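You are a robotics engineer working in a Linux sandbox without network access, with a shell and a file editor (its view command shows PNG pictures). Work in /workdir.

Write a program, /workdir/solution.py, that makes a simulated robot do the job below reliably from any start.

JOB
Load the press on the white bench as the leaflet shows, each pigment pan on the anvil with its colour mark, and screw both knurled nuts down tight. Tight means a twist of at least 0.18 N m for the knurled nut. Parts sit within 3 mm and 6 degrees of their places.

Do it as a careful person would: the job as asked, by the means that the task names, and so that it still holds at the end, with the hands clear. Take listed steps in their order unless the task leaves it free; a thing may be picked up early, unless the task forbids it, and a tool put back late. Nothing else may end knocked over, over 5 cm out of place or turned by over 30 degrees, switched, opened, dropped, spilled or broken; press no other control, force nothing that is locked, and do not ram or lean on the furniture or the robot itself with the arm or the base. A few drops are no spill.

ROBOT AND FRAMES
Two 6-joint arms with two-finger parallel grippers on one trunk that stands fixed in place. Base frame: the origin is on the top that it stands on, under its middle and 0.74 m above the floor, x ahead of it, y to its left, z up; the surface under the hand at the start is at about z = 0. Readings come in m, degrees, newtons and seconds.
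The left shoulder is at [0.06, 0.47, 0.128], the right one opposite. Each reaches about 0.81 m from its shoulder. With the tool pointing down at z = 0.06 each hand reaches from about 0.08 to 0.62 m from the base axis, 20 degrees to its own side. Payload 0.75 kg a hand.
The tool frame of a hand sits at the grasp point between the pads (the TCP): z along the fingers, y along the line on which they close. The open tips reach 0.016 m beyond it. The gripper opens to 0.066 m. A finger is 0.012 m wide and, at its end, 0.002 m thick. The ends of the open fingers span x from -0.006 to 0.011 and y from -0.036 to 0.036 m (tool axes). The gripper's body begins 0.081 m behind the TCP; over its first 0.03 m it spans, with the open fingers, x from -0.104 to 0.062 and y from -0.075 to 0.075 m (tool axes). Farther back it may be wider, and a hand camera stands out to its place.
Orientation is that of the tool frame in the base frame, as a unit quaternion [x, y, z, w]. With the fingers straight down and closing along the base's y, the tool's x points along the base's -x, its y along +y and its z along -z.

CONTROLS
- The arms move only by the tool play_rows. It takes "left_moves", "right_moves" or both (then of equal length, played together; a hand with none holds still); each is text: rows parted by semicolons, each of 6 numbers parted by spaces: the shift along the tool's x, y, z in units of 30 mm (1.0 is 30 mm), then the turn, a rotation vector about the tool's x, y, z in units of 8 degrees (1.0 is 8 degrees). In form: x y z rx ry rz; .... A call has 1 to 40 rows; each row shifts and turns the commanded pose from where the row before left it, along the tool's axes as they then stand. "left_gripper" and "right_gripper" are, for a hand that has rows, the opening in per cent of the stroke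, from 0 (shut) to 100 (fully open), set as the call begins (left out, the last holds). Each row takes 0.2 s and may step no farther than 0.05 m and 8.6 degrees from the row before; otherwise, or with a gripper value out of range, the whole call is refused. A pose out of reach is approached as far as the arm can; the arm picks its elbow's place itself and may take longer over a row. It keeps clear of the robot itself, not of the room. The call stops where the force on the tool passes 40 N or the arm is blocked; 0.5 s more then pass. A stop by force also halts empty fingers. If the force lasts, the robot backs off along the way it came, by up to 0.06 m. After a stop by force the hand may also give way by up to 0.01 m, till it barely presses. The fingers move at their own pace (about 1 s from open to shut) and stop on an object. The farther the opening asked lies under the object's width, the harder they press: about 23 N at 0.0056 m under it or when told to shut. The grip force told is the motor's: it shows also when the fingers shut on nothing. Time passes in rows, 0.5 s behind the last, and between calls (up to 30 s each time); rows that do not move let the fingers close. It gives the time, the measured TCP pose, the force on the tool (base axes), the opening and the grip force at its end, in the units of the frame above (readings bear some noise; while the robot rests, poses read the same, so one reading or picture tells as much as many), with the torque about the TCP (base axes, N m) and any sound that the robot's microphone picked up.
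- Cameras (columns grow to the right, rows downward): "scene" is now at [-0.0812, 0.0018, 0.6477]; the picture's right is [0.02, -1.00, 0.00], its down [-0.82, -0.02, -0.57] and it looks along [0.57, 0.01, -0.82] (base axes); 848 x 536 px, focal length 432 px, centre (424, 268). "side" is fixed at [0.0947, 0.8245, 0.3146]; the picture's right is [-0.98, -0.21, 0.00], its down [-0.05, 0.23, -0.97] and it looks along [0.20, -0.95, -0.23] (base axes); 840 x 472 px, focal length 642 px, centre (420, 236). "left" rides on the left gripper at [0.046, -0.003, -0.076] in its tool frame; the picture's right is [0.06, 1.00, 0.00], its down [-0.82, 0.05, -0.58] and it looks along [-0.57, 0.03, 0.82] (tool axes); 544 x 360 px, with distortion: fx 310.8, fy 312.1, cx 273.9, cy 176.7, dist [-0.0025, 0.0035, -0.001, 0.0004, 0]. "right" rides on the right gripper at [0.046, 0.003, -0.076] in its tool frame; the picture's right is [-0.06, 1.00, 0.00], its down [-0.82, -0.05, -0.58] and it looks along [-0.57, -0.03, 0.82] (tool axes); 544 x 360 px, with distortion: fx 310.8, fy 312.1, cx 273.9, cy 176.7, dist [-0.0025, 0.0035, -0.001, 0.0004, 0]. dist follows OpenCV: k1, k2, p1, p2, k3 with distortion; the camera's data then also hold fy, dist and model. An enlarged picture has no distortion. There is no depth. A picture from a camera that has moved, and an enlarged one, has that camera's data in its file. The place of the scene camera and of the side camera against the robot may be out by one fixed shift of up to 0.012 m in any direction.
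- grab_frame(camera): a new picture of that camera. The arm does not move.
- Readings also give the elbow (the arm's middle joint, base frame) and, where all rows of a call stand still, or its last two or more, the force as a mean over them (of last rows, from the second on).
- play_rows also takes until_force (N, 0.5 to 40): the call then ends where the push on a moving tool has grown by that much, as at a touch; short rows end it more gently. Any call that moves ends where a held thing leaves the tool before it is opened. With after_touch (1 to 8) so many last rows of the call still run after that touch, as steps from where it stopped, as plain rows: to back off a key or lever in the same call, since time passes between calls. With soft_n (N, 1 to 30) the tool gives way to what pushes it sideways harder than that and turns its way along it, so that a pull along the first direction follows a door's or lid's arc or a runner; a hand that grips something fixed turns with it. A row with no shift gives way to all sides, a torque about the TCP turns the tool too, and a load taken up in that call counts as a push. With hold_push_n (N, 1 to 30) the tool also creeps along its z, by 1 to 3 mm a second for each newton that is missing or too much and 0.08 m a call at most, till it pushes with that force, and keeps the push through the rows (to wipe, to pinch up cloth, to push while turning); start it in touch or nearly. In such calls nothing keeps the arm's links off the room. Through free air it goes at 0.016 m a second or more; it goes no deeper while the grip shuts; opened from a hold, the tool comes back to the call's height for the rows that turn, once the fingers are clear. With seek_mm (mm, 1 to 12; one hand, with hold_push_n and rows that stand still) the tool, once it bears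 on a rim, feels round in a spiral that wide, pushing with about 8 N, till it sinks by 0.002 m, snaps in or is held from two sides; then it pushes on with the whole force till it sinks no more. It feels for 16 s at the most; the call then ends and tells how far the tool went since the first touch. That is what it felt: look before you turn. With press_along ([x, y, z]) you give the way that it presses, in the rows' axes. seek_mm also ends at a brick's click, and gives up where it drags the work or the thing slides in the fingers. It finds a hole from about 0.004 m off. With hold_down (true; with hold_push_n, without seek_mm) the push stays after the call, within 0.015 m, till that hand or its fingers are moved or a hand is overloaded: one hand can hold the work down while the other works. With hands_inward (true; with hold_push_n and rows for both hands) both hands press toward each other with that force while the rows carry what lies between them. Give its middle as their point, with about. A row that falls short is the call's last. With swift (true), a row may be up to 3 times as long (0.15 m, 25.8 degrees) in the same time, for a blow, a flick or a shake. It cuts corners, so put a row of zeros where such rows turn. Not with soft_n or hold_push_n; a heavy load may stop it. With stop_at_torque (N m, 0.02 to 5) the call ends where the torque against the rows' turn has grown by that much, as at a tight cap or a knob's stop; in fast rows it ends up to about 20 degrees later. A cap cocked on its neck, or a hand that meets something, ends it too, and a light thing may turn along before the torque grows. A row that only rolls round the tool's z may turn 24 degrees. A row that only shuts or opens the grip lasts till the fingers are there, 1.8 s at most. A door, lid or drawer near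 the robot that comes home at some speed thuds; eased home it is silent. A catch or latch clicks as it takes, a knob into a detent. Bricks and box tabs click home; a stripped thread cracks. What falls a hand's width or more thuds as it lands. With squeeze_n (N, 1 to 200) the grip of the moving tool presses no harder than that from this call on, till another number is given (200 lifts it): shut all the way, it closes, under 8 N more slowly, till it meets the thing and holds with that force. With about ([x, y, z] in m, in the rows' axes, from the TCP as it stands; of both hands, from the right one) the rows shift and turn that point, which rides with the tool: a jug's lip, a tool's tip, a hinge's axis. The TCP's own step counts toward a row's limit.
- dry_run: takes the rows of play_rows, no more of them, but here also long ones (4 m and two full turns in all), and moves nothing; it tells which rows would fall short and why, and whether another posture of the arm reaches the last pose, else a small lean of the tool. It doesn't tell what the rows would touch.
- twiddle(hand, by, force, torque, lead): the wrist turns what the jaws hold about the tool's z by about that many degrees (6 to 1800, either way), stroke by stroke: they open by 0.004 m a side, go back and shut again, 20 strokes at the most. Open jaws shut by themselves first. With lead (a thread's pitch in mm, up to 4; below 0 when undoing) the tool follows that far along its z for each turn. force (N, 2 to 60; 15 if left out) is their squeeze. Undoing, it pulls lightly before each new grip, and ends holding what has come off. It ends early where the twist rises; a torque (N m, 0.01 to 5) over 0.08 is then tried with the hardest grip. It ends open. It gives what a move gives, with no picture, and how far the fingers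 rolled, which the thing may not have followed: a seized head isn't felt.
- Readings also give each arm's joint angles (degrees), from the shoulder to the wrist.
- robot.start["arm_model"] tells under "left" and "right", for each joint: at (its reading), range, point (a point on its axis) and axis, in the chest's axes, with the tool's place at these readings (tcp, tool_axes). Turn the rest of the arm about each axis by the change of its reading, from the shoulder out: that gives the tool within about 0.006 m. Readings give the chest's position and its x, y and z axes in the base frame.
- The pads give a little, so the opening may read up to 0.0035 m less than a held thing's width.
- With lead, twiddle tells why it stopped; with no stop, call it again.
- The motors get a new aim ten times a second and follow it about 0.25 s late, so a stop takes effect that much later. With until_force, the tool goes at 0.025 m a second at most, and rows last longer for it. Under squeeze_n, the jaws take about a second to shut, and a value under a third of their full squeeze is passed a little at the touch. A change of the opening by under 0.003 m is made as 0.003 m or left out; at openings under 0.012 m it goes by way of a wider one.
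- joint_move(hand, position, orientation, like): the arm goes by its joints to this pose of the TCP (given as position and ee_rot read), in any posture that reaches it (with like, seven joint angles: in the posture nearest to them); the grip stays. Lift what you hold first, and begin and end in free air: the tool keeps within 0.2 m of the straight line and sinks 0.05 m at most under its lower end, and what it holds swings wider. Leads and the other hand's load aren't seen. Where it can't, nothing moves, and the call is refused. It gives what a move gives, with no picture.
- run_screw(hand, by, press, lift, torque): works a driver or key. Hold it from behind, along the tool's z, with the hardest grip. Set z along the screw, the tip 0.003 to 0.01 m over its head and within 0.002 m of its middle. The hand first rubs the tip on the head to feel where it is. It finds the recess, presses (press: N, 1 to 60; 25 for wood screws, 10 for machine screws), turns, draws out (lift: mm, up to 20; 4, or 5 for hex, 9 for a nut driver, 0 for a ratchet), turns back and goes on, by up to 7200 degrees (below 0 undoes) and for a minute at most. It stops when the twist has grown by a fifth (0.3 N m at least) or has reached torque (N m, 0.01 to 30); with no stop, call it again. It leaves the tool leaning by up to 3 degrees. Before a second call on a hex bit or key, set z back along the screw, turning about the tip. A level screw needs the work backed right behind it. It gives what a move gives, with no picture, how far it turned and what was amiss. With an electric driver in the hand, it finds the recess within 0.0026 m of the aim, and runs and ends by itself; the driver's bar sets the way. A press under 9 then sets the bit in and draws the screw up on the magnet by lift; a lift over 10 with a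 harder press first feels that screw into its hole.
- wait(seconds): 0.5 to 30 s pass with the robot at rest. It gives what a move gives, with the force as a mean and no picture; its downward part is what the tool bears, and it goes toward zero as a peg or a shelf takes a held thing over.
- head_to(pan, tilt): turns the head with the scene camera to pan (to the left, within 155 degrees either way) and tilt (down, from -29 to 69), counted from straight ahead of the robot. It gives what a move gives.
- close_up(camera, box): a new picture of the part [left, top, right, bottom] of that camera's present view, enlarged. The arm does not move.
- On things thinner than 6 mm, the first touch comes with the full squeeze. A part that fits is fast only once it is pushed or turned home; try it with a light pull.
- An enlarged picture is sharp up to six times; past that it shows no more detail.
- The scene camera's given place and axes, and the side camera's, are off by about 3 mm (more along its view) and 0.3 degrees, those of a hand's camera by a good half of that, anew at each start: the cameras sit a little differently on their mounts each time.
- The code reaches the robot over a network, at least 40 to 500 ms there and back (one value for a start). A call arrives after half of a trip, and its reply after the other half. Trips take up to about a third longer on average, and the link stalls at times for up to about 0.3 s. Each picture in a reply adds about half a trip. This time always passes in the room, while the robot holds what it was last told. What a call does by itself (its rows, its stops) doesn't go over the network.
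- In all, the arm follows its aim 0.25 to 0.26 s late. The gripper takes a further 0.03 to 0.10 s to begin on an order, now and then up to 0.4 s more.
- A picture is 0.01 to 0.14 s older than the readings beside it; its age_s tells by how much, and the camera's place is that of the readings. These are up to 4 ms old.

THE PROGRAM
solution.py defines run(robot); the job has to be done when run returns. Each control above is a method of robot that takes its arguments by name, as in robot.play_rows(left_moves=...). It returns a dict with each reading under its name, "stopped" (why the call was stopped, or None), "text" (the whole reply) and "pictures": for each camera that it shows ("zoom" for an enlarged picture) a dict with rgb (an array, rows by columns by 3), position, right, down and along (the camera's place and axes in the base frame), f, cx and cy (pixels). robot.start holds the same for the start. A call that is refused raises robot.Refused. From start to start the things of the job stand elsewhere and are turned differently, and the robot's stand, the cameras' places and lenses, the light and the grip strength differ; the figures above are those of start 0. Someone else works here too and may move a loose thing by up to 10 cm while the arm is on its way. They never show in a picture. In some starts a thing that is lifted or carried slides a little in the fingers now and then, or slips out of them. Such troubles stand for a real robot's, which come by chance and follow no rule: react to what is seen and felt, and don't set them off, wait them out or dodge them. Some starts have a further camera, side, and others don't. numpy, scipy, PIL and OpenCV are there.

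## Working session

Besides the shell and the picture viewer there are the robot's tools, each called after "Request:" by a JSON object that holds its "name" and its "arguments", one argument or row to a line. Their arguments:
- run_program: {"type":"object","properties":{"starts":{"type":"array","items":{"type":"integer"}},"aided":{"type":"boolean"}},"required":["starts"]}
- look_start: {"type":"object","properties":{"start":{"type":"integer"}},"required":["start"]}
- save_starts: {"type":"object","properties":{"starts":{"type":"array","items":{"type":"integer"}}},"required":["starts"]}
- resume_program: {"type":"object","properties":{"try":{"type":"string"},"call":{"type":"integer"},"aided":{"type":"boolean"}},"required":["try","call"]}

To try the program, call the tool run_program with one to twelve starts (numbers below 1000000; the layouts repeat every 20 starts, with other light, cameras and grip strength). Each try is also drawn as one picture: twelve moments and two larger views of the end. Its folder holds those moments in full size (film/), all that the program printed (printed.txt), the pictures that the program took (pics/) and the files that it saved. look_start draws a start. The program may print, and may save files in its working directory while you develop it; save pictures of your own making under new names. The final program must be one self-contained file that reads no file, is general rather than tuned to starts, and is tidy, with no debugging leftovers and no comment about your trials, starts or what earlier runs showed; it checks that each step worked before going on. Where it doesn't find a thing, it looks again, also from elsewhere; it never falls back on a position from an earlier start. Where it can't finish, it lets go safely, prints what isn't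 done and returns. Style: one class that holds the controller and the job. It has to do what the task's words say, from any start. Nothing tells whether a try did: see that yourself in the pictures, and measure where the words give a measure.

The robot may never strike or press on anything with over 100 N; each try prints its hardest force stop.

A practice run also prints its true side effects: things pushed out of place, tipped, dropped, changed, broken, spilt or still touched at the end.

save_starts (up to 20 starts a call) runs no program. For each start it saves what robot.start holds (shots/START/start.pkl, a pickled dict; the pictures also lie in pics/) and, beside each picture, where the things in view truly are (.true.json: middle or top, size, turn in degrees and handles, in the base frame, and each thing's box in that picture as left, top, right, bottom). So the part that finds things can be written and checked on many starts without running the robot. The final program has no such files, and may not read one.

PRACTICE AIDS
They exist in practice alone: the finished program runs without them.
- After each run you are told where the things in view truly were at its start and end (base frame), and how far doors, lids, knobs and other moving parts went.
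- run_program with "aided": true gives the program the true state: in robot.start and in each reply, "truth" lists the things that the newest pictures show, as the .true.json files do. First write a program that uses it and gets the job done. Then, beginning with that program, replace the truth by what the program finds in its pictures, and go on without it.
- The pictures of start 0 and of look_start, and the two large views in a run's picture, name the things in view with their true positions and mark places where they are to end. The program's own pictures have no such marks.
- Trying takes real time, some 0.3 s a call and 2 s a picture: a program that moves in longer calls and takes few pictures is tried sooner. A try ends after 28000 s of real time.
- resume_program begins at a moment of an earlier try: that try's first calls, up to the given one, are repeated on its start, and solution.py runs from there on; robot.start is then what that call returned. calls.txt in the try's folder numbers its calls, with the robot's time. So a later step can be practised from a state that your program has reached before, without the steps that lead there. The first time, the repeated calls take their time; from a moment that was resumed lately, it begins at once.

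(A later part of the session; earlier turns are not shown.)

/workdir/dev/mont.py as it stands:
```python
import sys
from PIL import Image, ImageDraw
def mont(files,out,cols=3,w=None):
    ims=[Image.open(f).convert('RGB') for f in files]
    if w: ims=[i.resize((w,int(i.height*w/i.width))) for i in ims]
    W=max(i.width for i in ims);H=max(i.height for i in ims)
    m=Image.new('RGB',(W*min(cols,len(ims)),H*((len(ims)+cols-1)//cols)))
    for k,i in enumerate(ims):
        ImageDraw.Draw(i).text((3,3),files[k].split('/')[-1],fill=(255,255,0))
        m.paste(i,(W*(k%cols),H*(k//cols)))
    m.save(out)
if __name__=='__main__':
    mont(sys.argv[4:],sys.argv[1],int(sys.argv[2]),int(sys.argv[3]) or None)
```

```bash
cd /workdir/runs/009_start5; ls; cut -c1-230 log.txt
```

```text
calls.txt
film
film.png
log.txt
o0002.jpg
o0004.jpg
o0009.jpg
o0011.jpg
o0014.jpg
o0023.jpg
o0026.jpg
o0028.jpg
o0044.jpg
o0047.jpg
o0050.jpg
o0060.jpg
o0063.jpg
o0066.jpg
o0074.jpg
o0078.jpg
o0081.jpg
o0089.jpg
o0091.jpg
o0095.jpg
o0111.jpg
o0113.jpg
o0117.jpg
pics
printed.txt
solution.py
0/0  travel
1/4       mv 13 z241.3 miss [ 0.8 -1.3 -0.3  0.3 -0.2 -0.3] bias [0. 0. 0. 0. 0. 0.] F [ 7.6 -2.3  5.1] w66.0 post [102.  94.  -0.]
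2/4    see fingers ok 0.58/116 [ 3.4 -3.  -6.9 -0.1  0.6 -1.4] sd [2.  2.1 2.  0.3 0.3 0.3] post [0.04, 0.02, 0.22, 0.07, 0.08, 0.05]
2/4  travel
3/8 !! play_rows None {'left_mean force': [6.29, -1.51, 4.55], 'right_mean force': [6.72, 3.15, 2.69]}
3/8       mv 15 z241.3 miss [ 0.1 -1.4  1.4 -0.7  0.1 -0.1] bias [0. 0. 0. 0. 0. 0.] F [6.6 3.9 3.9] w66.0 post [102.  93.   0.]
4/8    see fingers ok 0.76/116 [ 1.3 -1.1 -2.3  0.6  0.3  0.2] sd [2.  2.1 2.  0.3 0.3 0.3] post [0.03, 0.02, 0.16, 0.06, 0.08, 0.04]
4/8 SURVEY
7/9 !! close_up None {'2.87 times; it has an f, cx and cy of its own': ''}
8/9 !! close_up None {'2.87 times; it has an f, cx and cy of its own': ''}
9/9 !! close_up None {'2.87 times; it has an f, cx and cy of its own': ''}
9/9    see press ok 0.75/388 [ 4.3  1.4 -9.7 -0.1  0.1  0. ] sd [12.8 12.9  7.2  0.4  0.4  3. ] post [0.24, 0.08, 0.48, 0.06, 0.09, 0.02]
9/9    see plate ok 0.77/270 [ 1.1  2.   2.8 -0.6 -0.5 -0.4] sd [11.8 11.7  1.6  0.4  0.4  3. ] post [0.36, 0.62, 0.87, 0.19, 0.2, 0.14]
9/9    see bar ok 0.77/182 [ 0.1  0.4  0.4 -0.4 -0.1 -0.1] sd [11.4 11.2  1.6  0.4  0.4  3. ] post [0.38, 0.83, 1.01, 0.27, 0.23, 0.19]
9/9    see collar ok 0.74/131 [ 0.7  0.3 -1.1  0.  -0.1 -0. ] sd [11.1 11.   1.6  0.4  0.4  3. ] post [0.95, 0.43, 1.43, 0.2, 0.22, 3.02]
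9/9    see collar ok 0.70/131 [ 1.4  0.9 -2.3  0.1  0.1 -0. ] sd [10.9 10.8  1.7  0.4  0.4  3. ] post [0.97, 0.6, 1.45, 0.2, 0.21, 3.02]
9/9    see collar ok 0.67/130 [ 1.6  1.4 -2.4  0.2  0.6 -0. ] sd [10.9 10.7  1.7  0.4  0.4  3. ] post [0.99, 0.77, 1.46, 0.2, 0.21, 3.02]
9/9    see pan ok 0.85/76 [ 0.   0.  -0.   0.   0.1 -0. ] sd [10.7 10.6  1.6  0.4  0.4  3. ] post [0.85, 0.65, 1.56, 0.28, 0.29, 3.02]
9/9    see pan ok 0.69/76 [ 0.7  0.7 -1.3 -0.1 -0.8  0. ] sd [10.6 10.5  1.7  0.4  0.4  3. ] post [0.83, 0.83, 1.58, 0.28, 0.29, 3.02]
9/9    see pan ok 0.59/76 [-0.9 -0.4  1.5  0.8  0.2 -0. ] sd [10.5 10.5  1.6  0.4  0.4  3. ] post [0.85, 0.45, 1.54, 0.31, 0.32, 3.02]
9/9    see plunger ok 0.65/104 [-0.5  0.3  0.8 -0.4 -0.4  0. ] sd [10.6 10.4  1.6  0.4  0.4  3. ] post [0.72, 0.51, 1.39, 0.14, 0.17, 3.02]
9/9    see plunger ok 0.63/105 [-0.3  0.2  0.1 -0.4 -0.5 -0. ] sd [10.6 10.4  1.6  0.4  0.4  3. ] post [0.72, 0.64, 1.4, 0.15, 0.17, 3.01]
9/9    see plunger ok 0.59/104 [-0.6  0.3  0.8 -0.1  0.2 -0. ] sd [10.4 10.4  1.6  0.4  0.4  3. ] post [0.75, 0.4, 1.4, 0.15, 0.18, 3.01]
9/9    see tile ok 0.84/100 [-0.6 -0.4  0.8  0.3 -0.3  0. ] sd [10.5 10.4  1.7  0.4  0.4  3. ] post [1.23, 0.83, 1.58, 0.27, 0.28, 3.01]
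9/9    see tile ok 0.81/99 [-0.9 -0.3  1.1 -0.1  0.4  0. ] sd [10.4 10.4  1.6  0.4  0.4  3. ] post [1.24, 0.48, 1.54, 0.29, 0.29, 3.01]
9/9    see tile ok 0.81/99 [-0.7 -0.3  0.7 -0.4 -0.7  0. ] sd [10.4 10.3  1.6  0.4  0.4  3. ] post [1.2, 0.66, 1.56, 0.28, 0.29, 3.01]
9/9    see nut ok 0.70/105 [-0.5  0.5  1.  -0.3 -0.  -0. ] sd [10.4 10.3  1.6  0.4  0.4  3. ] post [0.84, 0.43, 1.35, 0.29, 0.29, 3.01]
9/9    see nut ok 0.69/105 [-0.7  0.6  1.1 -0.2 -0.2 -0. ] sd [10.4 10.3  1.6  0.4  0.4  3. ] post [0.84, 0.6, 1.36, 0.28, 0.29, 3.01]
9/9 found [('press', [216, 3, 0]), ('plate', [373, -245, 15]), ('bar', [443, -246, 13]), ('collar', [342, 192, 3]), ('collar', [341, 265, 2]), ('collar', [339, 337, 2]), ('pan', [259, 261, 13]), ('pan', [258, 334, 12]), ('pan', [2
9/9 STEP pan -48.0
9/9 PLAN pan -48.0 left cost 0.5 lean 0 rest None 0.1s
9/9  pick -0.7853981633974486
9/9  travel 37.0
10/35       mv 20 z84.5 miss [-0.9  1.6 -5.3  0.4  0.4  0. ] bias [0. 0. 0. 0. 0. 0.] F [ 1.2 -1.6  4.7] w36.9 post [101.  64.  10.]
10/35   look pan False
11/35    see pan ok 0.69/76 [10.8 -3.  -8.4 -1.9 -1.9  0. ] sd [9.4 9.5 8.1 3.1 3.1 4.4] post [0.34, 0.04, 1.08, 0.62, 0.62, 4.41]
11/35    see pan NO 0.00/36 [  7.1 -17.4   1.2  -0.7  -0.1  -6.2] sd [4.2 2.1 2.5 0.7 0.7 4.3] post [0.92, 0.31, 2.39, 0.73, 0.75, 3.39]
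11/35    see collar NO 0.28/32 [-12.4  -2.3   8.1   1.8  -1.9  -1.1] sd [2.3 5.1 2.4 0.7 0.7 4.3] post [0.75, 0.42, 1.05, 0.57, 0.47, 3.26]
11/35    see collar ok 0.54/131 [ 1.4 -2.  -0.7  0.4  0.6 -1.7] sd [4.4 5.  2.6 0.7 0.7 4.3] post [0.37, 0.16, 0.51, 0.16, 0.21, 3.16]
11/35    see tile ok 0.71/27 [-1.3  0.4  1.2  0.   0.5  0.6] sd [1.3 1.5 1.9 0.4 0.4 3.2] post [0.62, 0.22, 0.54, 0.3, 0.3, 3.01]
11/35   err [-6.2  7.3  7.6  2.3 -0.8  0.6] held None
11/35  settle 1.5 2.0
12/39       mv 11 z41.0 miss [-2.9  2.6 -5.1  0.2  0.7  0.1] bias [0. 0. 0. 0. 0. 0.] F [ 2.  -1.3  5.2] w36.9 post [104.  53.   7.]
13/41       mv 7 z41.0 miss [ 0.7  0.  -0.2  0.1 -0.1  0.1] bias [-2.4  2.3 -4.6  0.2  0.6  0.1] F [ 0.6 -1.9  4.8] w36.9 post [105.  53.   6.]
13/41   look pan True
14/41 !! close_up None {'2.86 times; it has an f, cx and cy of its own': ''}
14/41    see pan ok 0.57/76 [ 0.2  0.8 -1.6  0.1 -1.1 -0.4] sd [1.1 1.1 1.4 0.4 0.4 3.2] post [0.16, 0.02, 0.4, 0.24, 0.24, 3.18]
14/41   err [-6.6  6.3  8.8  2.7 -0.2  0.6] held None
14/41  settle 0.8 0.5
15/44       mv 7 z31.0 miss [ 0.5  0.5  0.6  0.1 -0.3 -0.3] bias [-2.4  2.3 -4.6  0.2  0.6  0.1] F [ 0.9 -1.2  4.6] w36.9 post [106.  49.   6.]
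16/46       mv 7 z31.0 miss [-0.1 -0.4 -0.5  0.1  0.1  0.1] bias [-2.1  2.7 -4.1  0.3  0.3 -0.2] F [ 1.6 -0.9  5.7] w36.9 post [106.  49.   6.]
17/49       mv 7 z31.0 miss [ 0.1 -1.   0.7 -0.   0.1  0.1] bias [-2.1  2.4 -4.5  0.3  0.4 -0.1] F [-0.3 -0.2  5.4] w36.9 post [107.  49.   6.]
18/51       mv 7 z31.0 miss [ 0.2  0.   0.8 -0.   0.1 -0. ] bias [-2.   1.8 -4.1  0.3  0.4 -0.1] F [-0.6  0.   5.3] w36.9 post [106.  49.   6.]
19/53       mv 7 z31.0 miss [ 0.2 -0.  -0.2 -0.1 -0.   0.1] bias [-1.9  1.8 -3.6  0.3  0.5 -0.1] F [0.1 0.3 4.4] w36.9 post [106.  49.   6.]
19/53  set_grip 0
20/55 !! play_rows None {'left_mean force': [-1.19, 1.48, 4.67], 'right_mean force': [1.21, 0.55, 0.01]}
21/56       mv 5 z65.4 miss [ 3.9 -4.1 10.9 -1.1 -0.9  0.1] bias [-1.9  1.8 -3.6  0.3  0.5 -0.1] F [-0.8 -0.9 -9.3] w24.2 post [105.  55.   6.]
21/56  put_on_press -48.0
21/56  travel
22/61       mv 18 z135.2 miss [ 2.6 -3.2 -1.1 -0.6 -0.2 -0.1] bias [-1.9  1.8  0.   0.3  0.5 -0.1] F [-1.8  6.1  1.3] w24.2 post [67. 78. 57.]
22/61   look press False
23/61    see pan ok 0.61/58 [ 0.4  3.4 -1.1  0.1  0.5 -0. ] sd [0.8 0.6 0.8 1.  1.4 1.5] post [0.21, 0.03, 0.41, 0.31, 0.41, 1.5]
23/61    see press ok 0.57/212 [-6.   0.8  0.9  0.2  0.6 -0.5] sd [5.2 5.2 4.4 1.3 1.3 1.3] post [0.09, 0.05, 0.17, 0.08, 0.1, 0.03]
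23/61   err [-2.6  4.2  7.3  2.4 -0.8  1.1] held [-1.   3.3  0.4 -0.2  0.2 -0. ]
23/61  settle 3 3
24/65       mv 11 z72.2 miss [-1.2 -0.6 -4.3 -0.   0.  -0.2] bias [-1.9  1.8  0.   0.3  0.5 -0.1] F [ 0.2 -1.9  4.4] w24.2 post [73. 68. 56.]
25/67       mv 7 z72.2 miss [-0.1 -0.2  0.5 -0.2  0.   0.1] bias [-3.   1.2 -3.9  0.3  0.5 -0.4] F [ 0.1 -0.7  4.7] w24.2 post [73. 67. 56.]
25/67   look press False
26/67    see pan ok 0.56/58 [ 0.3  0.  -0.6  0.  -0.6 -0. ] sd [0.5 0.1 0.6 0.4 1.1 1.5] post [0.2, 0.03, 0.39, 0.25, 0.41, 1.51]
26/67    see press ok 0.59/194 [ 0.4  0.2  0.1 -0.  -0.4  0.2] sd [1.2 1.2 1.1 0.3 0.3 0.3] post [0.07, 0.03, 0.09, 0.04, 0.04, 0.02]
26/67   err [-2.6  4.1  7.4  2.5 -0.4  0.9] held [-1.1  3.3  1.  -0.3 -0.4 -0. ]
26/67  settle 1.0 1.2 4.0
27/70       mv 8 z44.8 miss [-0.5  0.  -1.  -0.   0.3  0.3] bias [-3.   1.2 -3.9  0.3  0.5 -0.4] F [-0.3  0.   9.5] w24.2 post [75. 63. 56.]
27/70   look press False
28/70    see pan ok 0.56/53 [ 0.3  0.  -0.5  0.1 -1.   0. ] sd [0.5 0.1 0.6 0.3 1.1 1.5] post [0.19, 0.03, 0.39, 0.24, 0.41, 1.51]
28/70    see press ok 0.61/159 [ 0.4  0.1 -0.3 -0.3 -0.1  0.2] sd [0.5 0.5 0.5 0.2 0.2 0.2] post [0.06, 0.02, 0.06, 0.03, 0.02, 0.02]
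28/70   err [-3.   4.1  7.8  2.8 -0.4  0.7] held [-1.1  3.3  1.4 -0.4 -1.4 -0.1]
28/70  settle 0.5 1.2 2.0
29/73       mv 7 z43.7 miss [ 1.2 -0.1 -2.6 -0.4  0.2  0.6] bias [-3.   1.2 -3.9  0.3  0.5 -0.4] F [-0.9  3.4 11.1] w24.2 post [75. 64. 55.]
30/75       mv 7 z43.7 miss [ 0.6  2.1 -2.8  0.4  0.  -0.2] bias [-1.8  1.3 -6.3 -0.1  0.7  0.2] F [ 0.4 -4.2 16. ] w24.2 post [75. 63. 56.]
31/77       mv 7 z43.7 miss [ 1.1  0.5 -2.7  0.4  0.  -0.1] bias [-1.2  3.  -8.8  0.3  0.7  0. ] F [ 0.1 -2.5 18.1] w24.2 post [75. 63. 56.]
32/79       mv 7 z43.7 miss [ 1.1  0.4 -2.7  0.5 -0.   0.1] bias [ -0.6   3.2 -10.4   0.5   0.7  -0. ] F [-1.3 -1.7 21. ] w24.2 post [76. 63. 55.]
33/82       mv 7 z43.7 miss [ 0.6 -0.9 -2.3  0.1 -0.1  0.7] bias [  0.1   3.4 -12.1   0.8   0.7   0.1] F [-1.   4.1 19.6] w24.2 post [75. 63. 55.]
34/84       mv 7 z43.7 miss [ 0.7 -0.8 -2.2  0.1 -0.2  0.4] bias [  0.5   2.9 -13.4   0.9   0.7   0.5] F [-3.7  8.9 22.6] w24.2 post [75. 63. 55.]
35/86       mv 7 z43.7 miss [ 0.5 -0.7 -2.2 -0.2 -0.1  0.1] bias [  0.8   2.4 -14.8   0.9   0.6   0.7] F [-0.9  6.1 26.4] w24.2 post [75. 63. 55.]
36/88       mv 7 z43.7 miss [ 0.4 -0.7 -2.2 -0.2 -0.1  0. ] bias [  1.1   2.  -15.    0.8   0.5   0.8] F [-1.8  6.8 25.5] w24.2 post [75. 63. 55.]
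37/91       mv 7 z43.7 miss [ 0.4 -0.6 -2.2 -0.1 -0.  -0.1] bias [  1.4   1.6 -15.    0.7   0.4   0.8] F [-2.9  7.5 27. ] w24.2 post [75. 63. 56.]
38/93       mv 7 z43.7 miss [ 0.3 -0.6 -2.2 -0.1 -0.1 -0.4] bias [  1.6   1.3 -15.    0.6   0.4   0.8] F [-1.8  8.8 26.4] w24.2 post [75. 63. 56.]
38/93  lower 2.5
39/94       mv 2 z43.4 miss [ 0.1 -0.5 -2.5  0.  -0.1  0.1] bias [  1.8   0.7 -15.    0.5   0.2   0.4] F [-3.2 11.  27.5] w24.2 post [75. 63. 55.]
40/96       mv 2 z40.9 miss [ 0.1 -0.2 -5.   0.  -0.1  0.3] bias [  1.9   0.5 -15.    0.5   0.2   0.4] F [-3.4 11.  33. ] w24.2 post [75. 63. 55.]
41/97       mv 2 z38.4 miss [ 0.1 -0.2 -7.4  0.   0.1  0.3] bias [  1.9   0.5 -15.    0.5   0.2   0.5] F [-5.3 19.3 32.4] w24.2 post [75. 63. 55.]
41/97  lower -> 4.6
41/97  put_on_press -> 4.6
41/97  release -48.0
41/97  set_grip 37.0
42/99 !! play_rows None {'left_mean force': [-1.51, 6.09, -1.13], 'right_mean force': [0.23, 0.26, -0.07]}
43/101       mv 4 z76.2 miss [ 0.1 -4.2 26.4 -1.8 -0.4 -0.3] bias [  1.9   0.5 -15.    0.5   0.2   0.5] F [-0.4  1.  -7.4] w37.2 post [74. 66. 56.]
43/101   look press False
44/101    see press ok 0.60/179 [-0.2 -0.1 -0.4 -0.1  0.1 -0.1] sd [0.3 0.3 0.3 0.1 0.1 0.1] post [0.06, 0.02, 0.07, 0.03, 0.03, 0.02]
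44/101    see pan ok 0.58/76 [-0.4  1.5 -2.5  1.2  0.3  0. ] sd [1.5 1.5 1.5 3.  3.  1. ] post [0.22, 0.03, 0.53, 0.39, 0.39, 1.0]
44/101   err [-2.9  4.   8.2  2.8 -0.5  0.8] held None
44/101 SEATED pan False [-0.4  1.5 -2.5] tilt 1.3
44/101 PLAN pan -48.0 right cost 3.2 lean 8 rest None 0.3s
44/101  travel
45/108 !! play_rows None {'left_mean force': [7.88, -3.29, 2.96], 'right_mean force': [-0.16, 0.07, -0.07]}
45/108       mv 27 z241.3 miss [-2.8  0.6  2.  -0.5  0.2 -0.5] bias [1.9 0.5 0.  0.5 0.2 0.5] F [ 7.8 -2.4  2.2] w37.2 post [103.  91.  -2.]
45/108  pick 2.356194490192345
45/108  travel 37.0
46/115       mv 28 z90.3 miss [-0.2 -0.3 -5.9 -0.2  0.7 -0.2] bias [0. 0. 0. 0. 0. 0.] F [0.1 0.8 4.5] w36.9 post [68. 67. 44.]
46/115   look pan False
47/115    see pan ok 0.71/76 [-2.1 -0.3  0.7  1.5  0.5  0. ] sd [10.2 10.2  8.7  3.3  3.3  3.6] post [0.35, 0.06, 0.93, 0.47, 0.47, 3.58]
47/115    see press ok 0.72/65 [ 0.9  1.8 -2.   1.3  0.2  1.5] sd [2.  3.5 1.3 0.6 0.6 3.3] post [0.07, 0.11, 0.23, 0.09, 0.12, 0.06]
47/115   err [-2.8  2.1  1.1 -0.2 -0.8 -1.5] held None
47/115  settle 1.5 2.0
48/118       mv 10 z47.8 miss [-1.  -0.6 -5.3 -0.5  0.7 -0.1] bias [0. 0. 0. 0. 0. 0.] F [-0.1  2.1  4.6] w36.9 post [71. 61. 48.]
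49/121       mv 7 z47.8 miss [-0.1 -0.9 -0.7  0.2  0.1 -0.2] bias [-0.8 -0.4 -4.8 -0.4  0.6 -0.1] F [0.5 0.9 4.2] w36.9 post [71. 62. 48.]
49/121   look pan True
50/121 !! close_up None {'2.98 times; it has an f, cx and cy of its own': ''}
50/121    see pan ok 0.65/76 [-1.2 -0.5  1.7  0.5  0.4  0. ] sd [1.  0.9 1.1 0.4 0.4 1.4] post [0.2, 0.02, 0.36, 0.18, 0.18, 1.44]
50/121   err [-3.8  2.6 -0.1  0.  -0.9 -1.5] held None
50/121  settle 0.8 0.5
51/123       mv 7 z38.7 miss [-0.3 -0.3 -0.9  0.3  0.1 -0.3] bias [-0.8 -0.4 -4.8 -0.4  0.6 -0.1] F [1.3 1.5 4.1] w36.9 post [71. 62. 48.]
52/126       mv 7 z38.7 miss [-0.4  0.3  1.8  0.3 -0.   0.2] bias [-1.  -0.8 -5.6 -0.2  0.7 -0.3] F [1.4 2.8 3.1] w36.9 post [71. 61. 48.]
53/128       mv 7 z38.7 miss [ 0.1  0.6  3.7  0.  -0.2  0. ] bias [-1.4 -0.7 -3.9  0.1  0.6 -0.2] F [1.6 6.9 2.3] w36.9 post [72. 61. 48.]
54/130       mv 7 z38.7 miss [ 0.6  0.5  2.1  0.2 -0.3  0. ] bias [-1.4 -0.3 -1.7  0.1  0.5 -0.2] F [1.5 5.5 2.1] w36.9 post [71. 61. 48.]
55/132       mv 7 z38.7 miss [ 0.   0.5  2.   0.1 -0.1  0.1] bias [-1.1 -0.  -0.4  0.2  0.4 -0.2] F [2.1 7.5 0.4] w36.9 post [72. 61. 48.]
56/134       mv 7 z38.7 miss [-0.6 -0.3 -0.3 -0.1 -0.1  0.1] bias [-1.1  0.3  0.8  0.3  0.3 -0.1] F [2.4 6.7 1.5] w36.9 post [71. 61. 48.]
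56/134  set_grip 0
57/136 !! play_rows None {'left_mean force': [1.8, -0.94, 0.01], 'right_mean force': [2.36, 8.48, 2.08]}
58/138       mv 5 z72.9 miss [ 0.2  2.9 12.7  1.1 -0.3  0.1] bias [-1.1  0.3  0.8  0.3  0.3 -0.1] F [ 0.2  2.4 -6.4] w24.5 post [69. 66. 48.]
58/138  put_on_press -48.0
58/138  travel
59/142       mv 16 z135.4 miss [ 0.  -0.5 -5.9 -0.6  0.4  0.2] bias [-1.1  0.3  0.8  0.3  0.3 -0.1] F [0.6 0.8 3.8] w24.5 post [54. 85. 91.]
59/142   look press False
60/142    see pan ok 0.65/52 [ 0.4 -0.2 -0.5 -0.4 -0.  -0. ] sd [0.8 0.6 0.8 1.  1.4 1.5] post [0.26, 0.03, 0.39, 0.21, 0.34, 1.5]
60/142    see press ok 0.70/64 [-2.2  0.8 -0.4 -0.7 -0.7  0.3] sd [3.8 3.9 3.  1.  1.  1. ] post [0.12, 0.11, 0.35, 0.18, 0.23, 0.09]
60/142   err [-0.7 -0.7  0.9  0.9 -0.5 -1.9] held [-1.9 -0.1  0.4  0.4  8.1  0.1]
60/142  settle 3 3
61/146       mv 12 z71.9 miss [-2.2 -0.4 -5.4 -0.5  0.5  0.3] bias [-1.1  0.3  0.8  0.3  0.3 -0.1] F [0.1 0.5 4.3] w24.5 post [60. 77. 92.]
62/148       mv 7 z71.9 miss [-0.4  0.3 -1.6 -0.3  0.1  0.1] bias [-2.9 -0.  -4.1 -0.1  0.8  0.1] F [0.7 1.  5.2] w24.5 post [61. 76. 93.]
62/148   look press False
63/148    see pan ok 0.66/52 [ 0.1 -0.  -0.1  0.1 -0.3  0. ] sd [0.6 0.1 0.6 0.3 1.1 1.5] post [0.24, 0.02, 0.37, 0.18, 0.34, 1.51]
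63/148    see press ok 0.68/121 [ 1.8 -1.2 -0.2  0.9  0.7 -0.2] sd [1.3 1.3 1.3 0.4 0.4 0.3] post [0.06, 0.06, 0.14, 0.05, 0.13, 0.07]
63/148   err [-2.7  2.2  0.5 -0.1 -0.9 -1.7] held [-1.9 -0.1  0.4  0.4  7.8  0.1]
63/148  settle 1.0 1.2 4.0
64/151       mv 8 z43.9 miss [ 2.2 -0.9  0.3 -0.   0.1 -0.2] bias [-2.9 -0.  -4.1 -0.1  0.8  0.1] F [-0.3 -1.5  3.8] w24.5 post [65. 71. 94.]
65/153       mv 7 z43.9 miss [-0.1 -0.3 -0.1  0.  -0.3 -0.1] bias [-0.9 -0.8 -3.8 -0.2  0.9 -0.1] F [0.1 2.5 5. ] w24.5 post [65. 71. 94.]
65/153   look press False
66/153    see pan ok 0.65/52 [ 0.1  0.  -0.1 -0.  -0.6 -0. ] sd [0.6 0.1 0.6 0.3 1.1 1.5] post [0.24, 0.02, 0.37, 0.17, 0.34, 1.51]
66/153    see press ok 0.66/93 [ 0.4  0.1 -0.1 -0.1  0.3 -0. ] sd [0.6 0.6 0.6 0.2 0.2 0.2] post [0.06, 0.05, 0.11, 0.05, 0.09, 0.06]
66/153   err [-3.3  2.3  0.4 -0.1 -1.2 -1.7] held [-1.9 -0.1  0.5  0.4  7.2  0.1]
66/153  settle 0.5 1.2 2.0
67/156       mv 7 z42.5 miss [-1.2  0.3 -0.8 -0.3 -0.4 -0. ] bias [-0.9 -0.8 -3.8 -0.2  0.9 -0.1] F [0.9 1.9 4.4] w24.5 post [65. 71. 94.]
68/158       mv 7 z42.5 miss [-1.5  0.1 -1.   0.  -0.1  0.3] bias [-2.1 -0.5 -4.5 -0.4  0.5 -0.1] F [1.8 0.7 4.7] w24.5 post [65. 71. 94.]
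69/161       mv 7 z42.5 miss [0.1 0.6 2.4 0.1 0.1 0.2] bias [-3.4 -0.4 -5.4 -0.4  0.5  0.1] F [1.2 1.9 2.9] w24.5 post [65. 70. 94.]
70/163       mv 7 z42.5 miss [ 0.  -0.2  0.9 -0.1  0.2  0.1] bias [-3.4 -0.  -3.9 -0.4  0.6  0.3] F [0.3 0.9 2.8] w24.5 post [65. 70. 94.]
70/163  lower 2.5
71/164       mv 2 z40.0 miss [ 0.3  0.   1.   0.   0.1 -0.3] bias [-3.3 -0.1 -3.9 -0.4  0.6  0.3] F [-1.9 -4.9  2.3] w24.5 post [65. 70. 94.]
71/164  lower -> -1.0
71/164  put_on_press -> -1.0
71/164  release -48.0
71/164  set_grip 37.0
72/166 !! play_rows None {'left_mean force': [0.56, -0.34, 0.04], 'right_mean force': [-1.24, -3.5, -0.71]}
73/168       mv 4 z69.1 miss [ 1.8  5.4 18.3  1.9 -0.7 -0.1] bias [-3.3 -0.1 -3.9 -0.4  0.6  0.3] F [ 0.9  1.6 -6.3] w37.5 post [63. 75. 94.]
73/168   look press False
74/168    see press ok 0.64/95 [-0.3 -0.2 -0.   0.1 -0.1 -0.1] sd [0.3 0.4 0.4 0.1 0.1 0.1] post [0.07, 0.05, 0.11, 0.04, 0.08, 0.06]
74/168    see pan ok 0.70/73 [-0.6 -0.4 -0.5  0.  -0.   0. ] sd [1.5 1.5 1.5 3.  3.  1. ] post [0.28, 0.04, 0.5, 0.28, 0.29, 1.0]
74/168   err [-3.   2.4  0.5 -0.2 -1.1 -1.6] held None
74/168 SEATED pan True [ 0.6  0.4 -0.5] tilt 0.1
74/168 STEP pan 0.0
74/168 PLAN pan 0.0 left cost 0.2 lean 0 rest None 0.0s
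74/168  travel
76/178 !! play_rows None {'left_mean force': [0.83, -0.27, 0.16], 'right_mean force': [6.34, 2.64, 2.35]}
76/178       mv 38 z241.3 miss [ 2.4  0.9  1.9 -0.3 -0.8 -0.3] bias [-3.3 -0.1  0.  -0.4  0.6  0.3] F [7.5 1.4 3.7] w37.5 post [102.  94.   4.]
76/178  pick -0.7853981633974485
76/178  travel 37.0
77/183       mv 18 z82.3 miss [-2.   0.8 -3.4 -0.2  0.3 -0.5] bias [1.9 0.5 0.  0.5 0.2 0.5] F [ 0.  -0.5  5.3] w37.2 post [124.  57. -13.]
77/183   look pan False
78/183    see pan ok 0.68/76 [ 5.1  2.  -0.6  0.2 -1.3  0. ] sd [5.9 5.9 5.2 1.5 1.5 3.5] post [0.28, 0.04, 0.95, 0.59, 0.59, 3.51]
78/183    see pan NO 0.12/21 [ 4.2  6.7 -4.  -0.5 -0.3  0.9] sd [2.9 2.1 2.3 0.7 0.7 3.4] post [0.5, 0.94, 1.54, 0.67, 0.69, 3.19]
78/183    see collar NO 0.08/26 [-11.9  -8.    3.2  -3.6   1.1  -0.6] sd [2.2 3.  2.2 0.7 0.7 3.4] post [0.95, 0.43, 1.38, 0.42, 0.55, 3.17]
78/183    see collar ok 0.60/129 [-1.4  0.2  3.4  0.5 -0.7  0.1] sd [2.7 3.  2.1 0.7 0.7 3.4] post [0.46, 0.41, 0.56, 0.2, 0.2, 3.11]
78/183    see collar ok 0.55/127 [-0.   1.1 -0.6 -0.2  0.  -0.3] sd [1.5 0.7 1.7 0.3 0.3 3.1] post [0.29, 0.43, 0.35, 0.18, 0.17, 3.01]
78/183    see tile ok 0.71/48 [ 2.8  1.4 -4.4  0.6  0.3  0.5] sd [0.8 0.6 1.  0.3 0.3 3. ] post [0.39, 0.24, 0.3, 0.27, 0.24, 3.01]
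78/183    see tile ok 0.71/99 [ 1.1  0.1 -1.4 -0.6 -1.2  0.2] sd [1.3 0.6 1.6 0.3 0.3 3. ] post [0.32, 0.28, 0.24, 0.22, 0.22, 3.01]
78/183   err [-5.7  4.2  7.7  3.1  0.9  0.9] held None
78/183  settle 1.5 2.0
79/186       mv 10 z38.8 miss [-2.5  2.  -3.7 -0.1  0.2 -0.5] bias [1.9 0.5 0.  0.5 0.2 0.5] F [ 0.9 -0.3  5.6] w37.2 post [128.  45. -13.]
80/189       mv 7 z38.8 miss [-0.7  1.  -0.5  0.2 -0.   0.1] bias [-0.3  2.3 -3.3  0.4  0.4  0.1] F [ 0.6 -1.6  6.2] w37.2 post [129.  44. -15.]
80/189   look pan True
81/189 !! close_up None {'2.81 times; it has an f, cx and cy of its own': ''}
81/189    see pan ok 0.60/76 [0.  0.5 0.9 0.5 0.4 0.4] sd [0.9 0.9 1.2 0.4 0.4 3.2] post [0.16, 0.02, 0.38, 0.22, 0.22, 3.17]
81/189   err [-6.   4.3  7.   2.8  1.   0.8] held None
81/189  settle 0.8 0.5
82/191       mv 7 z29.4 miss [-0.9  0.1 -0.7  0.1 -0.  -0.1] bias [-0.3  2.3 -3.3  0.4  0.4  0.1] F [ 0.8 -1.3  5.8] w37.2 post [129.  43. -13.]
83/194       mv 7 z29.4 miss [-0.2 -0.2  0.6  0.1 -0.  -0.2] bias [-1.1  2.4 -3.9  0.5  0.4 -0. ] F [ 1.2 -0.6  5.9] w37.2 post [129.  42. -13.]
84/196       mv 7 z29.4 miss [ 0.3  0.5 -0.7  0.   0.1  0.1] bias [-1.3  2.2 -3.4  0.6  0.3 -0.2] F [ 2.5 -0.1  5.7] w37.2 post [129.  43. -13.]
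85/198       mv 7 z29.4 miss [ 0.4  0.2  0.1 -0.  -0.   0.2] bias [-1.1  2.5 -3.8  0.6  0.4 -0.2] F [ 1.7 -0.4  5.1] w37.2 post [129.  43. -13.]
85/198  set_grip 0
86/200 !! play_rows None {'left_mean force': [0.81, 0.17, 6.44], 'right_mean force': [3.35, 1.0, 0.94]}
87/202       mv 5 z64.0 miss [ 4.8 -2.9  7.2 -0.7 -0.9  0.1] bias [-1.1  2.5 -3.8  0.6  0.4 -0.2] F [ 2.2 -0.3 -7.6] w24.2 post [127.  50. -12.]
87/202  put_on_press 0.0
87/202  travel
88/208       mv 25 z135.2 miss [ 1.1 -3.3 -1.3 -0.8 -0.1  0.4] bias [-1.1  2.5  0.   0.6  0.4 -0.2] F [-1.6  3.9  2.5] w24.2 post [58. 81. 37.]
88/208   look press False
89/208    see pan ok 0.56/58 [ 0.8  3.6 -2.4  1.   0.1  0. ] sd [0.8 0.6 0.8 1.  1.4 1.5] post [0.2, 0.04, 0.42, 0.35, 0.41, 1.5]
89/208    see press ok 0.55/155 [-5.6 -2.3 -0.1 -0.1  1.6 -0.4] sd [6.3 6.2 5.1 1.5 1.5 1.5] post [0.08, 0.04, 0.17, 0.07, 0.13, 0.05]
89/208   err [-3.7  5.8  6.9  2.4 -0.6  1.2] held [-0.5  3.3  1.8 -0.8  0.1 -0.1]
89/208  settle 3 3
90/211       mv 11 z73.5 miss [ 0.6 -0.8 -2.9 -0.4  0.4  0. ] bias [-1.1  2.5  0.   0.6  0.4 -0.2] F [-0.1 -1.1  5. ] w24.2 post [64. 71. 37.]
90/211   look press False
91/211    see pan ok 0.59/58 [-0.1 -0.1  0.1 -0.6  1.3  0. ] sd [0.5 0.1 0.7 0.4 1.1 1.5] post [0.2, 0.03, 0.39, 0.26, 0.38, 1.51]
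91/211    see press ok 0.57/137 [ 0.2 -0.3 -0.8 -0.2 -0.5  0.5] sd [1.2 1.2 1.1 0.3 0.3 0.3] post [0.05, 0.03, 0.12, 0.06, 0.09, 0.04]
91/211   err [-3.3  5.6  7.7  2.8 -0.2  0.7] held [-0.8  3.4  1.8 -0.3  1.4 -0.1]
91/211  settle 1.0 1.2 4.0
92/214       mv 9 z45.4 miss [ 0.2 -1.  -3.1 -0.6 -0.2 -0.2] bias [-1.1  2.5  0.   0.6  0.4 -0.2] F [ 0.5 -2.1  3.8] w24.2 post [67. 66. 38.]
93/217       mv 7 z45.4 miss [-0.5  0.2 -1.3 -0.   0.   0.2] bias [-1.   1.7 -2.8  0.1  0.2 -0.3] F [ 0.4 -1.1  4.5] w24.2 post [68. 65. 38.]
94/219       mv 7 z45.4 miss [-0.2 -0.9 -0.7 -0.3 -0.   0.2] bias [-1.4  1.9 -3.9  0.1  0.3 -0.2] F [ 1.8 -2.5 11.1] w24.2 post [68. 65. 38.]
94/219   look press False
95/219    see pan ok 0.56/58 [-0.   0.   0.1 -0.   0.1  0. ] sd [0.5 0.1 0.6 0.3 1.1 1.5] post [0.2, 0.03, 0.39, 0.24, 0.38, 1.51]
95/219    see press ok 0.61/105 [0.6 0.  0.5 0.4 0.2 0.4] sd [0.7 0.7 0.6 0.2 0.2 0.2] post [0.04, 0.03, 0.06, 0.08, 0.05, 0.03]
95/219   err [-3.9  6.1  7.2  2.3 -0.3  0.4] held [-0.8  3.4  1.8 -0.2  1.5 -0.1]
95/219  settle 0.5 1.2 2.0
96/222       mv 7 z43.9 miss [-0.4 -0.8 -1.9  0.1  0.2 -0.1] bias [-1.4  1.9 -3.9  0.1  0.3 -0.2] F [ 0.3 -1.6  9.6] w24.2 post [68. 65. 38.]
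97/224       mv 7 z43.9 miss [-0.2 -0.7 -1.9 -0.1  0.1  0.4] bias [-1.7  1.1 -5.7  0.2  0.4 -0.3] F [-0.3  2.1 10.8] w24.2 post [67. 65. 38.]
98/226       mv 7 z43.9 miss [-0.1 -0.4 -2.  -0.1  0.  -0.1] bias [-1.8  0.6 -7.4  0.1  0.6  0. ] F [-0.9  3.  15.8] w24.2 post [67. 65. 38.]
99/228       mv 7 z43.9 miss [-0.4  0.8 -2.2  0.2  0.2 -0.1] bias [-1.8  0.4 -8.6  0.1  0.6 -0. ] F [-0.2  2.5 15.9] w24.2 post [67. 65. 38.]
100/231       mv 7 z43.9 miss [-0.7  1.6 -2.2  0.4  0.1 -0.2] bias [ -2.    0.8 -10.    0.2   0.7  -0.1] F [ 1.  -1.5 16.5] w24.2 post [67. 65. 38.]
101/233       mv 7 z43.9 miss [ 1.2 -0.1 -2.2 -0.  -0.2 -0. ] bias [ -2.4   1.7 -11.3   0.4   0.8  -0.2] F [-3.2  8.2 18.1] w24.2 post [67. 65. 38.]
102/235       mv 7 z43.9 miss [ 0.7  1.2 -2.2  0.1 -0.1  0. ] bias [ -1.7   1.6 -12.6   0.4   0.6  -0.2] F [-1.7  6.2 19.1] w24.2 post [67. 65. 38.]
103/237       mv 7 z43.9 miss [ 0.5  1.6 -2.3  0.2 -0.2  0.1] bias [ -1.3   2.3 -13.9   0.5   0.6  -0.2] F [-0.1 -0.7 20.9] w24.2 post [67. 65. 38.]
104/240       mv 7 z43.9 miss [ 0.4  2.1 -2.3  0.6  0.3  0.2] bias [ -1.    3.3 -15.    0.6   0.5  -0.1] F [-0.3 -1.6 21.9] w24.2 post [67. 65. 38.]
105/242       mv 7 z43.9 miss [ 1.  -0.1 -1.8 -0.2  0.2  0.3] bias [ -0.7   4.4 -15.    1.    0.6  -0. ] F [-2.2  2.6 21.9] w24.2 post [67. 65. 38.]
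105/242  lower 2.5
106/243       mv 2 z43.2 miss [ 0.5  1.4 -2.8  0.2  0.3  0. ] bias [  0.4   4.4 -15.    0.8   0.8   0.2] F [-0.9 -0.8 23.1] w24.2 post [67. 65. 39.]
107/244       mv 2 z40.7 miss [ 0.4  1.5 -5.3  0.4  0.1 -0.1] bias [  0.6   4.9 -15.    0.9   0.9   0.2] F [ 0.3 -1.3 24.7] w24.2 post [67. 65. 38.]
108/246       mv 2 z38.2 miss [ 0.3  1.5 -7.8  0.5  0.1 -0.1] bias [  0.8   5.5 -15.    1.1   1.    0.2] F [-4.4 10.3 25.1] w24.2 post [67. 65. 38.]
108/246  lower -> 4.6
108/246  put_on_press -> 4.6
108/246  release 0.0
108/246  set_grip 37.0
109/248 !! play_rows None {'left_mean force': [1.09, -3.38, 0.81], 'right_mean force': [0.91, 0.22, -0.09]}
110/250       mv 4 z76.3 miss [ 1.8 -9.  28.5 -2.9 -1.2 -0. ] bias [  0.8   5.5 -15.    1.1   1.    0.2] F [-0.3 -0.7 -6.2] w37.2 post [66. 68. 38.]
110/250   look press False
111/250    see press ok 0.57/135 [-0.6  0.   0.   0.   0.1 -0.1] sd [0.3 0.3 0.3 0.1 0.1 0.1] post [0.04, 0.03, 0.06, 0.07, 0.05, 0.03]
111/250    see pan NO 0.61/15 [-0.  -0.5 -0.2  0.1 -0.1 -0.1] sd [0.3 0.1 0.5 0.3 0.3 1. ] post [0.05, 0.04, 0.18, 0.29, 0.31, 1.0]
111/250    see pan ok 0.61/76 [ 0.4 -0.8 -3.5 -0.1  0.1  0. ] sd [1.5 1.5 1.5 3.  3.  1. ] post [0.25, 0.03, 0.52, 0.34, 0.35, 1.0]
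111/250   err [-3.4  6.   7.2  2.3 -0.4  0.5] held None
111/250 SEATED pan False [ 0.2 -0.8 -3.5] tilt 0.1
111/250 PLAN pan 0.0 left cost 2.2 lean 0 rest None 0.3s
111/250  pick -1.0471975511965985
111/250  travel 37.0
112/255       mv 21 z88.8 miss [ 0.2 -2.7 -3.8 -1.  -0.4 -0.2] bias [0.8 5.5 0.  1.1 1.  0.2] F [ 0.9 -1.8  4.1] w37.2 post [ 61.  76. -22.]
112/255   look pan False
113/255    see pan ok 0.62/31 [ 1.9 -2.1 -2.4 -0.1  0.5 -0. ] sd [3.5 3.5 2.7 1.  1.  1.7] post [0.43, 0.07, 1.18, 0.91, 0.85, 1.7]
113/255    see pan ok 0.61/76 [-0.5  3.   0.6  1.5 -0.5  0.5] sd [1.7 1.8 1.8 0.9 0.9 1.4] post [0.19, 0.21, 0.71, 0.42, 0.39, 1.31]
113/255    see press ok 0.55/172 [ 0.3 -0.3  1.5  0.2 -0.3 -1.2] sd [0.3 0.8 0.7 0.5 0.4 0.8] post [0.03, 0.04, 0.07, 0.07, 0.06, 0.03]
113/255    see plunger ok 0.56/104 [ 0.6 -0.1 -1.  -0.1 -0.6  0.6] sd [0.8 0.4 1.4 0.2 0.2 3. ] post [0.05, 0.16, 0.11, 0.14, 0.13, 3.01]
113/255   err [-2.4  9.2  7.8  2.8 -0.8  1.1] held None
113/255  settle 1.5 2.0
114/259       mv 10 z45.3 miss [-0.6 -3.6 -4.9 -1.  -0.4 -0.3] bias [0.8 5.5 0.  1.1 1.  0.2] F [ 1.3 -2.4  4.4] w37.2 post [ 65.  69. -23.]
115/261       mv 7 z45.3 miss [-1.7 -0.4  0.4 -0.   0.   0.1] bias [ 0.1  2.5 -4.3  0.2  0.6 -0.1] F [ 1.3 -1.9  4.4] w37.2 post [ 66.  67. -24.]
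116/263       mv 7 z45.3 miss [ 0.1  0.6 -0.4 -0.  -0.1 -0.1] bias [-1.4  2.1 -4.   0.2  0.6 -0. ] F [ 1.5 -2.3  4.2] w37.2 post [ 66.  67. -23.]
116/263   look pan True
117/263 !! close_up None {'2.81 times; it has an f, cx and cy of its own': ''}
117/263    see pan ok 0.55/76 [-0.   0.6  3.1  0.1  0.1 -0. ] sd [0.9 0.9 1.  0.4 0.4 1.4] post [0.16, 0.02, 0.37, 0.23, 0.23, 1.44]
117/263   err [-2.9  9.4  5.4  2.8 -0.8  1.1] held None
117/263  settle 0.8 0.5
118/266       mv 7 z36.5 miss [ 1.1 -0.1 -0.3 -0.1 -0.2 -0.1] bias [-1.4  2.1 -4.   0.2  0.6 -0. ] F [-0.6  0.3  4.9] w37.2 post [ 66.  66. -23.]
119/268       mv 7 z36.5 miss [ 0.9  0.   0.4 -0.  -0.1  0.1] bias [-0.5  2.  -4.2  0.   0.4 -0.1] F [-1.6  1.3  6.6] w37.2 post [ 66.  66. -23.]
120/270       mv 7 z36.5 miss [ 0.5  0.6  0.3 -0.  -0.1  0.1] bias [ 0.3  2.1 -3.9  0.   0.3 -0.1] F [-0.9  0.5  5.8] w37.2 post [ 66.  66. -23.]
121/273       mv 7 z36.5 miss [ 0.3  0.6  0.3 -0.  -0.1  0.1] bias [ 0.6  2.5 -3.7 -0.   0.2 -0. ] F [ 2.  -7.1  8.9] w37.2 post [ 66.  66. -23.]
121/273  set_grip 0
122/274 !! play_rows None {'left_mean force': [0.15, -2.89, 7.51], 'right_mean force': [0.74, 0.13, 0.19]}
123/276       mv 5 z71.0 miss [  3.1 -10.5  29.   -3.3  -0.8  -0. ] bias [ 0.6  2.5 -3.7 -0.   0.2 -0. ] F [ -2.    7.7 -18.8] w25.1 post [ 65.  71. -23.]
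123/276  put_on_press 0.0
123/276  travel
124/280 !! play_rows stopped in row 14 (left hand): the force on the tool passed its limit at 40 N (the readings are from after the stop); the commanded pose is now the measured one {'stops so far': '1, the hardest at 40 N'}
124/280       mv 20 z135.2 miss [  5.9 -13.2  44.   -6.2  -5.3  34.7] bias [ 0.6  2.5  0.  -0.   0.2 -0. ] F [ -1.3   1.4 -11.2] w25.1 post [54. 85.  1.]
125/282 !! play_rows stopped in row 10 (left hand): the force on the tool passed its limit at 40 N (the readings are from after the stop); the commanded pose is now the measured one {'stops so far': '2, the hardest at 40 N'}
125/282       mv 14 z135.2 miss [  6.4 -15.8  34.6  -7.9  -6.3  21.2] bias [ 0.6  2.5  0.  -0.   0.2 -0. ] F [ 0.1  2.4 -9.1] w25.1 post [52. 89. 14.]
126/285 !! play_rows stopped in row 7 (left hand): the force on the tool passed its limit at 40 N (the readings are from after the stop); the commanded pose is now the measured one {'stops so far': '3, the hardest at 40 N'}
126/285       mv 11 z135.2 miss [  8.1 -19.7  33.8  -9.5  -7.1  15.4] bias [ 0.6  2.5  0.  -0.   0.2 -0. ] F [ -1.2   1.6 -11.6] w25.1 post [51. 92. 20.]
127/287 !! play_rows stopped in row 7 (left hand): the force on the tool passed its limit at 40 N (the readings are from after the stop); the commanded pose is now the measured one {'stops so far': '4, the hardest at 40 N'}
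127/287       mv 10 z135.2 miss [  6.9 -24.   32.9 -11.3  -7.7  11.8] bias [ 0.6  2.5  0.  -0.   0.2 -0. ] F [ -2.3   5.5 -12.1] w25.1 post [49. 94. 23.]
127/287  travel RAISED the left arm is stopped on its way
127/287  put_on_press RAISED the left arm is stopped on its way
127/287 END
```

View /workdir/runs/009_start5/film.png

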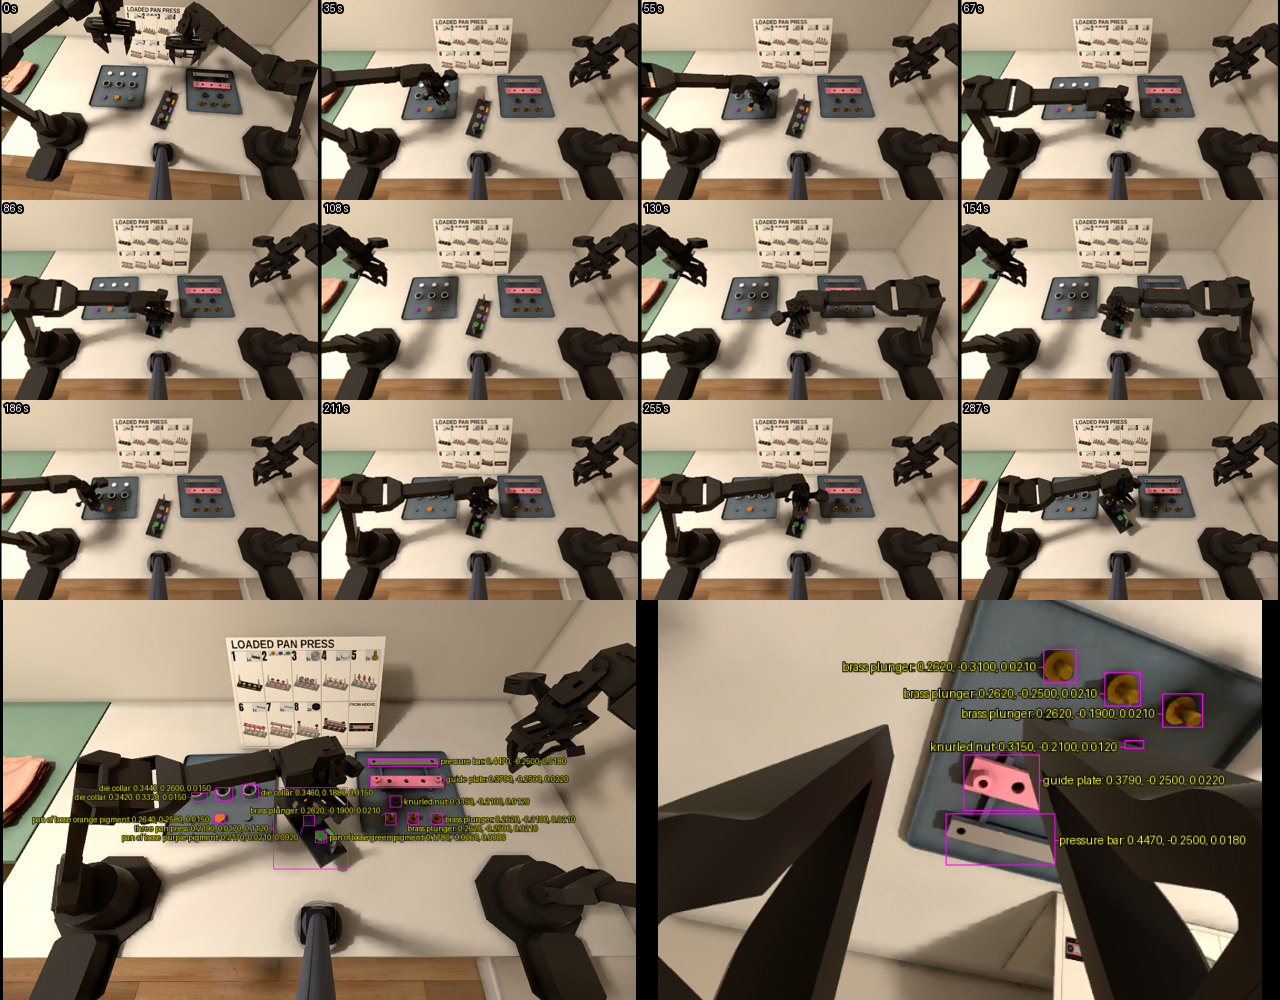

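```bash
cd /workdir/runs/009_start5; python3 ../../dev/mont.py /tmp/m.png 2 760 o0002.jpg o0004.jpg o0014.jpg o0028.jpg o0066.jpg o0044.jpg
```

```text
(no output)
```

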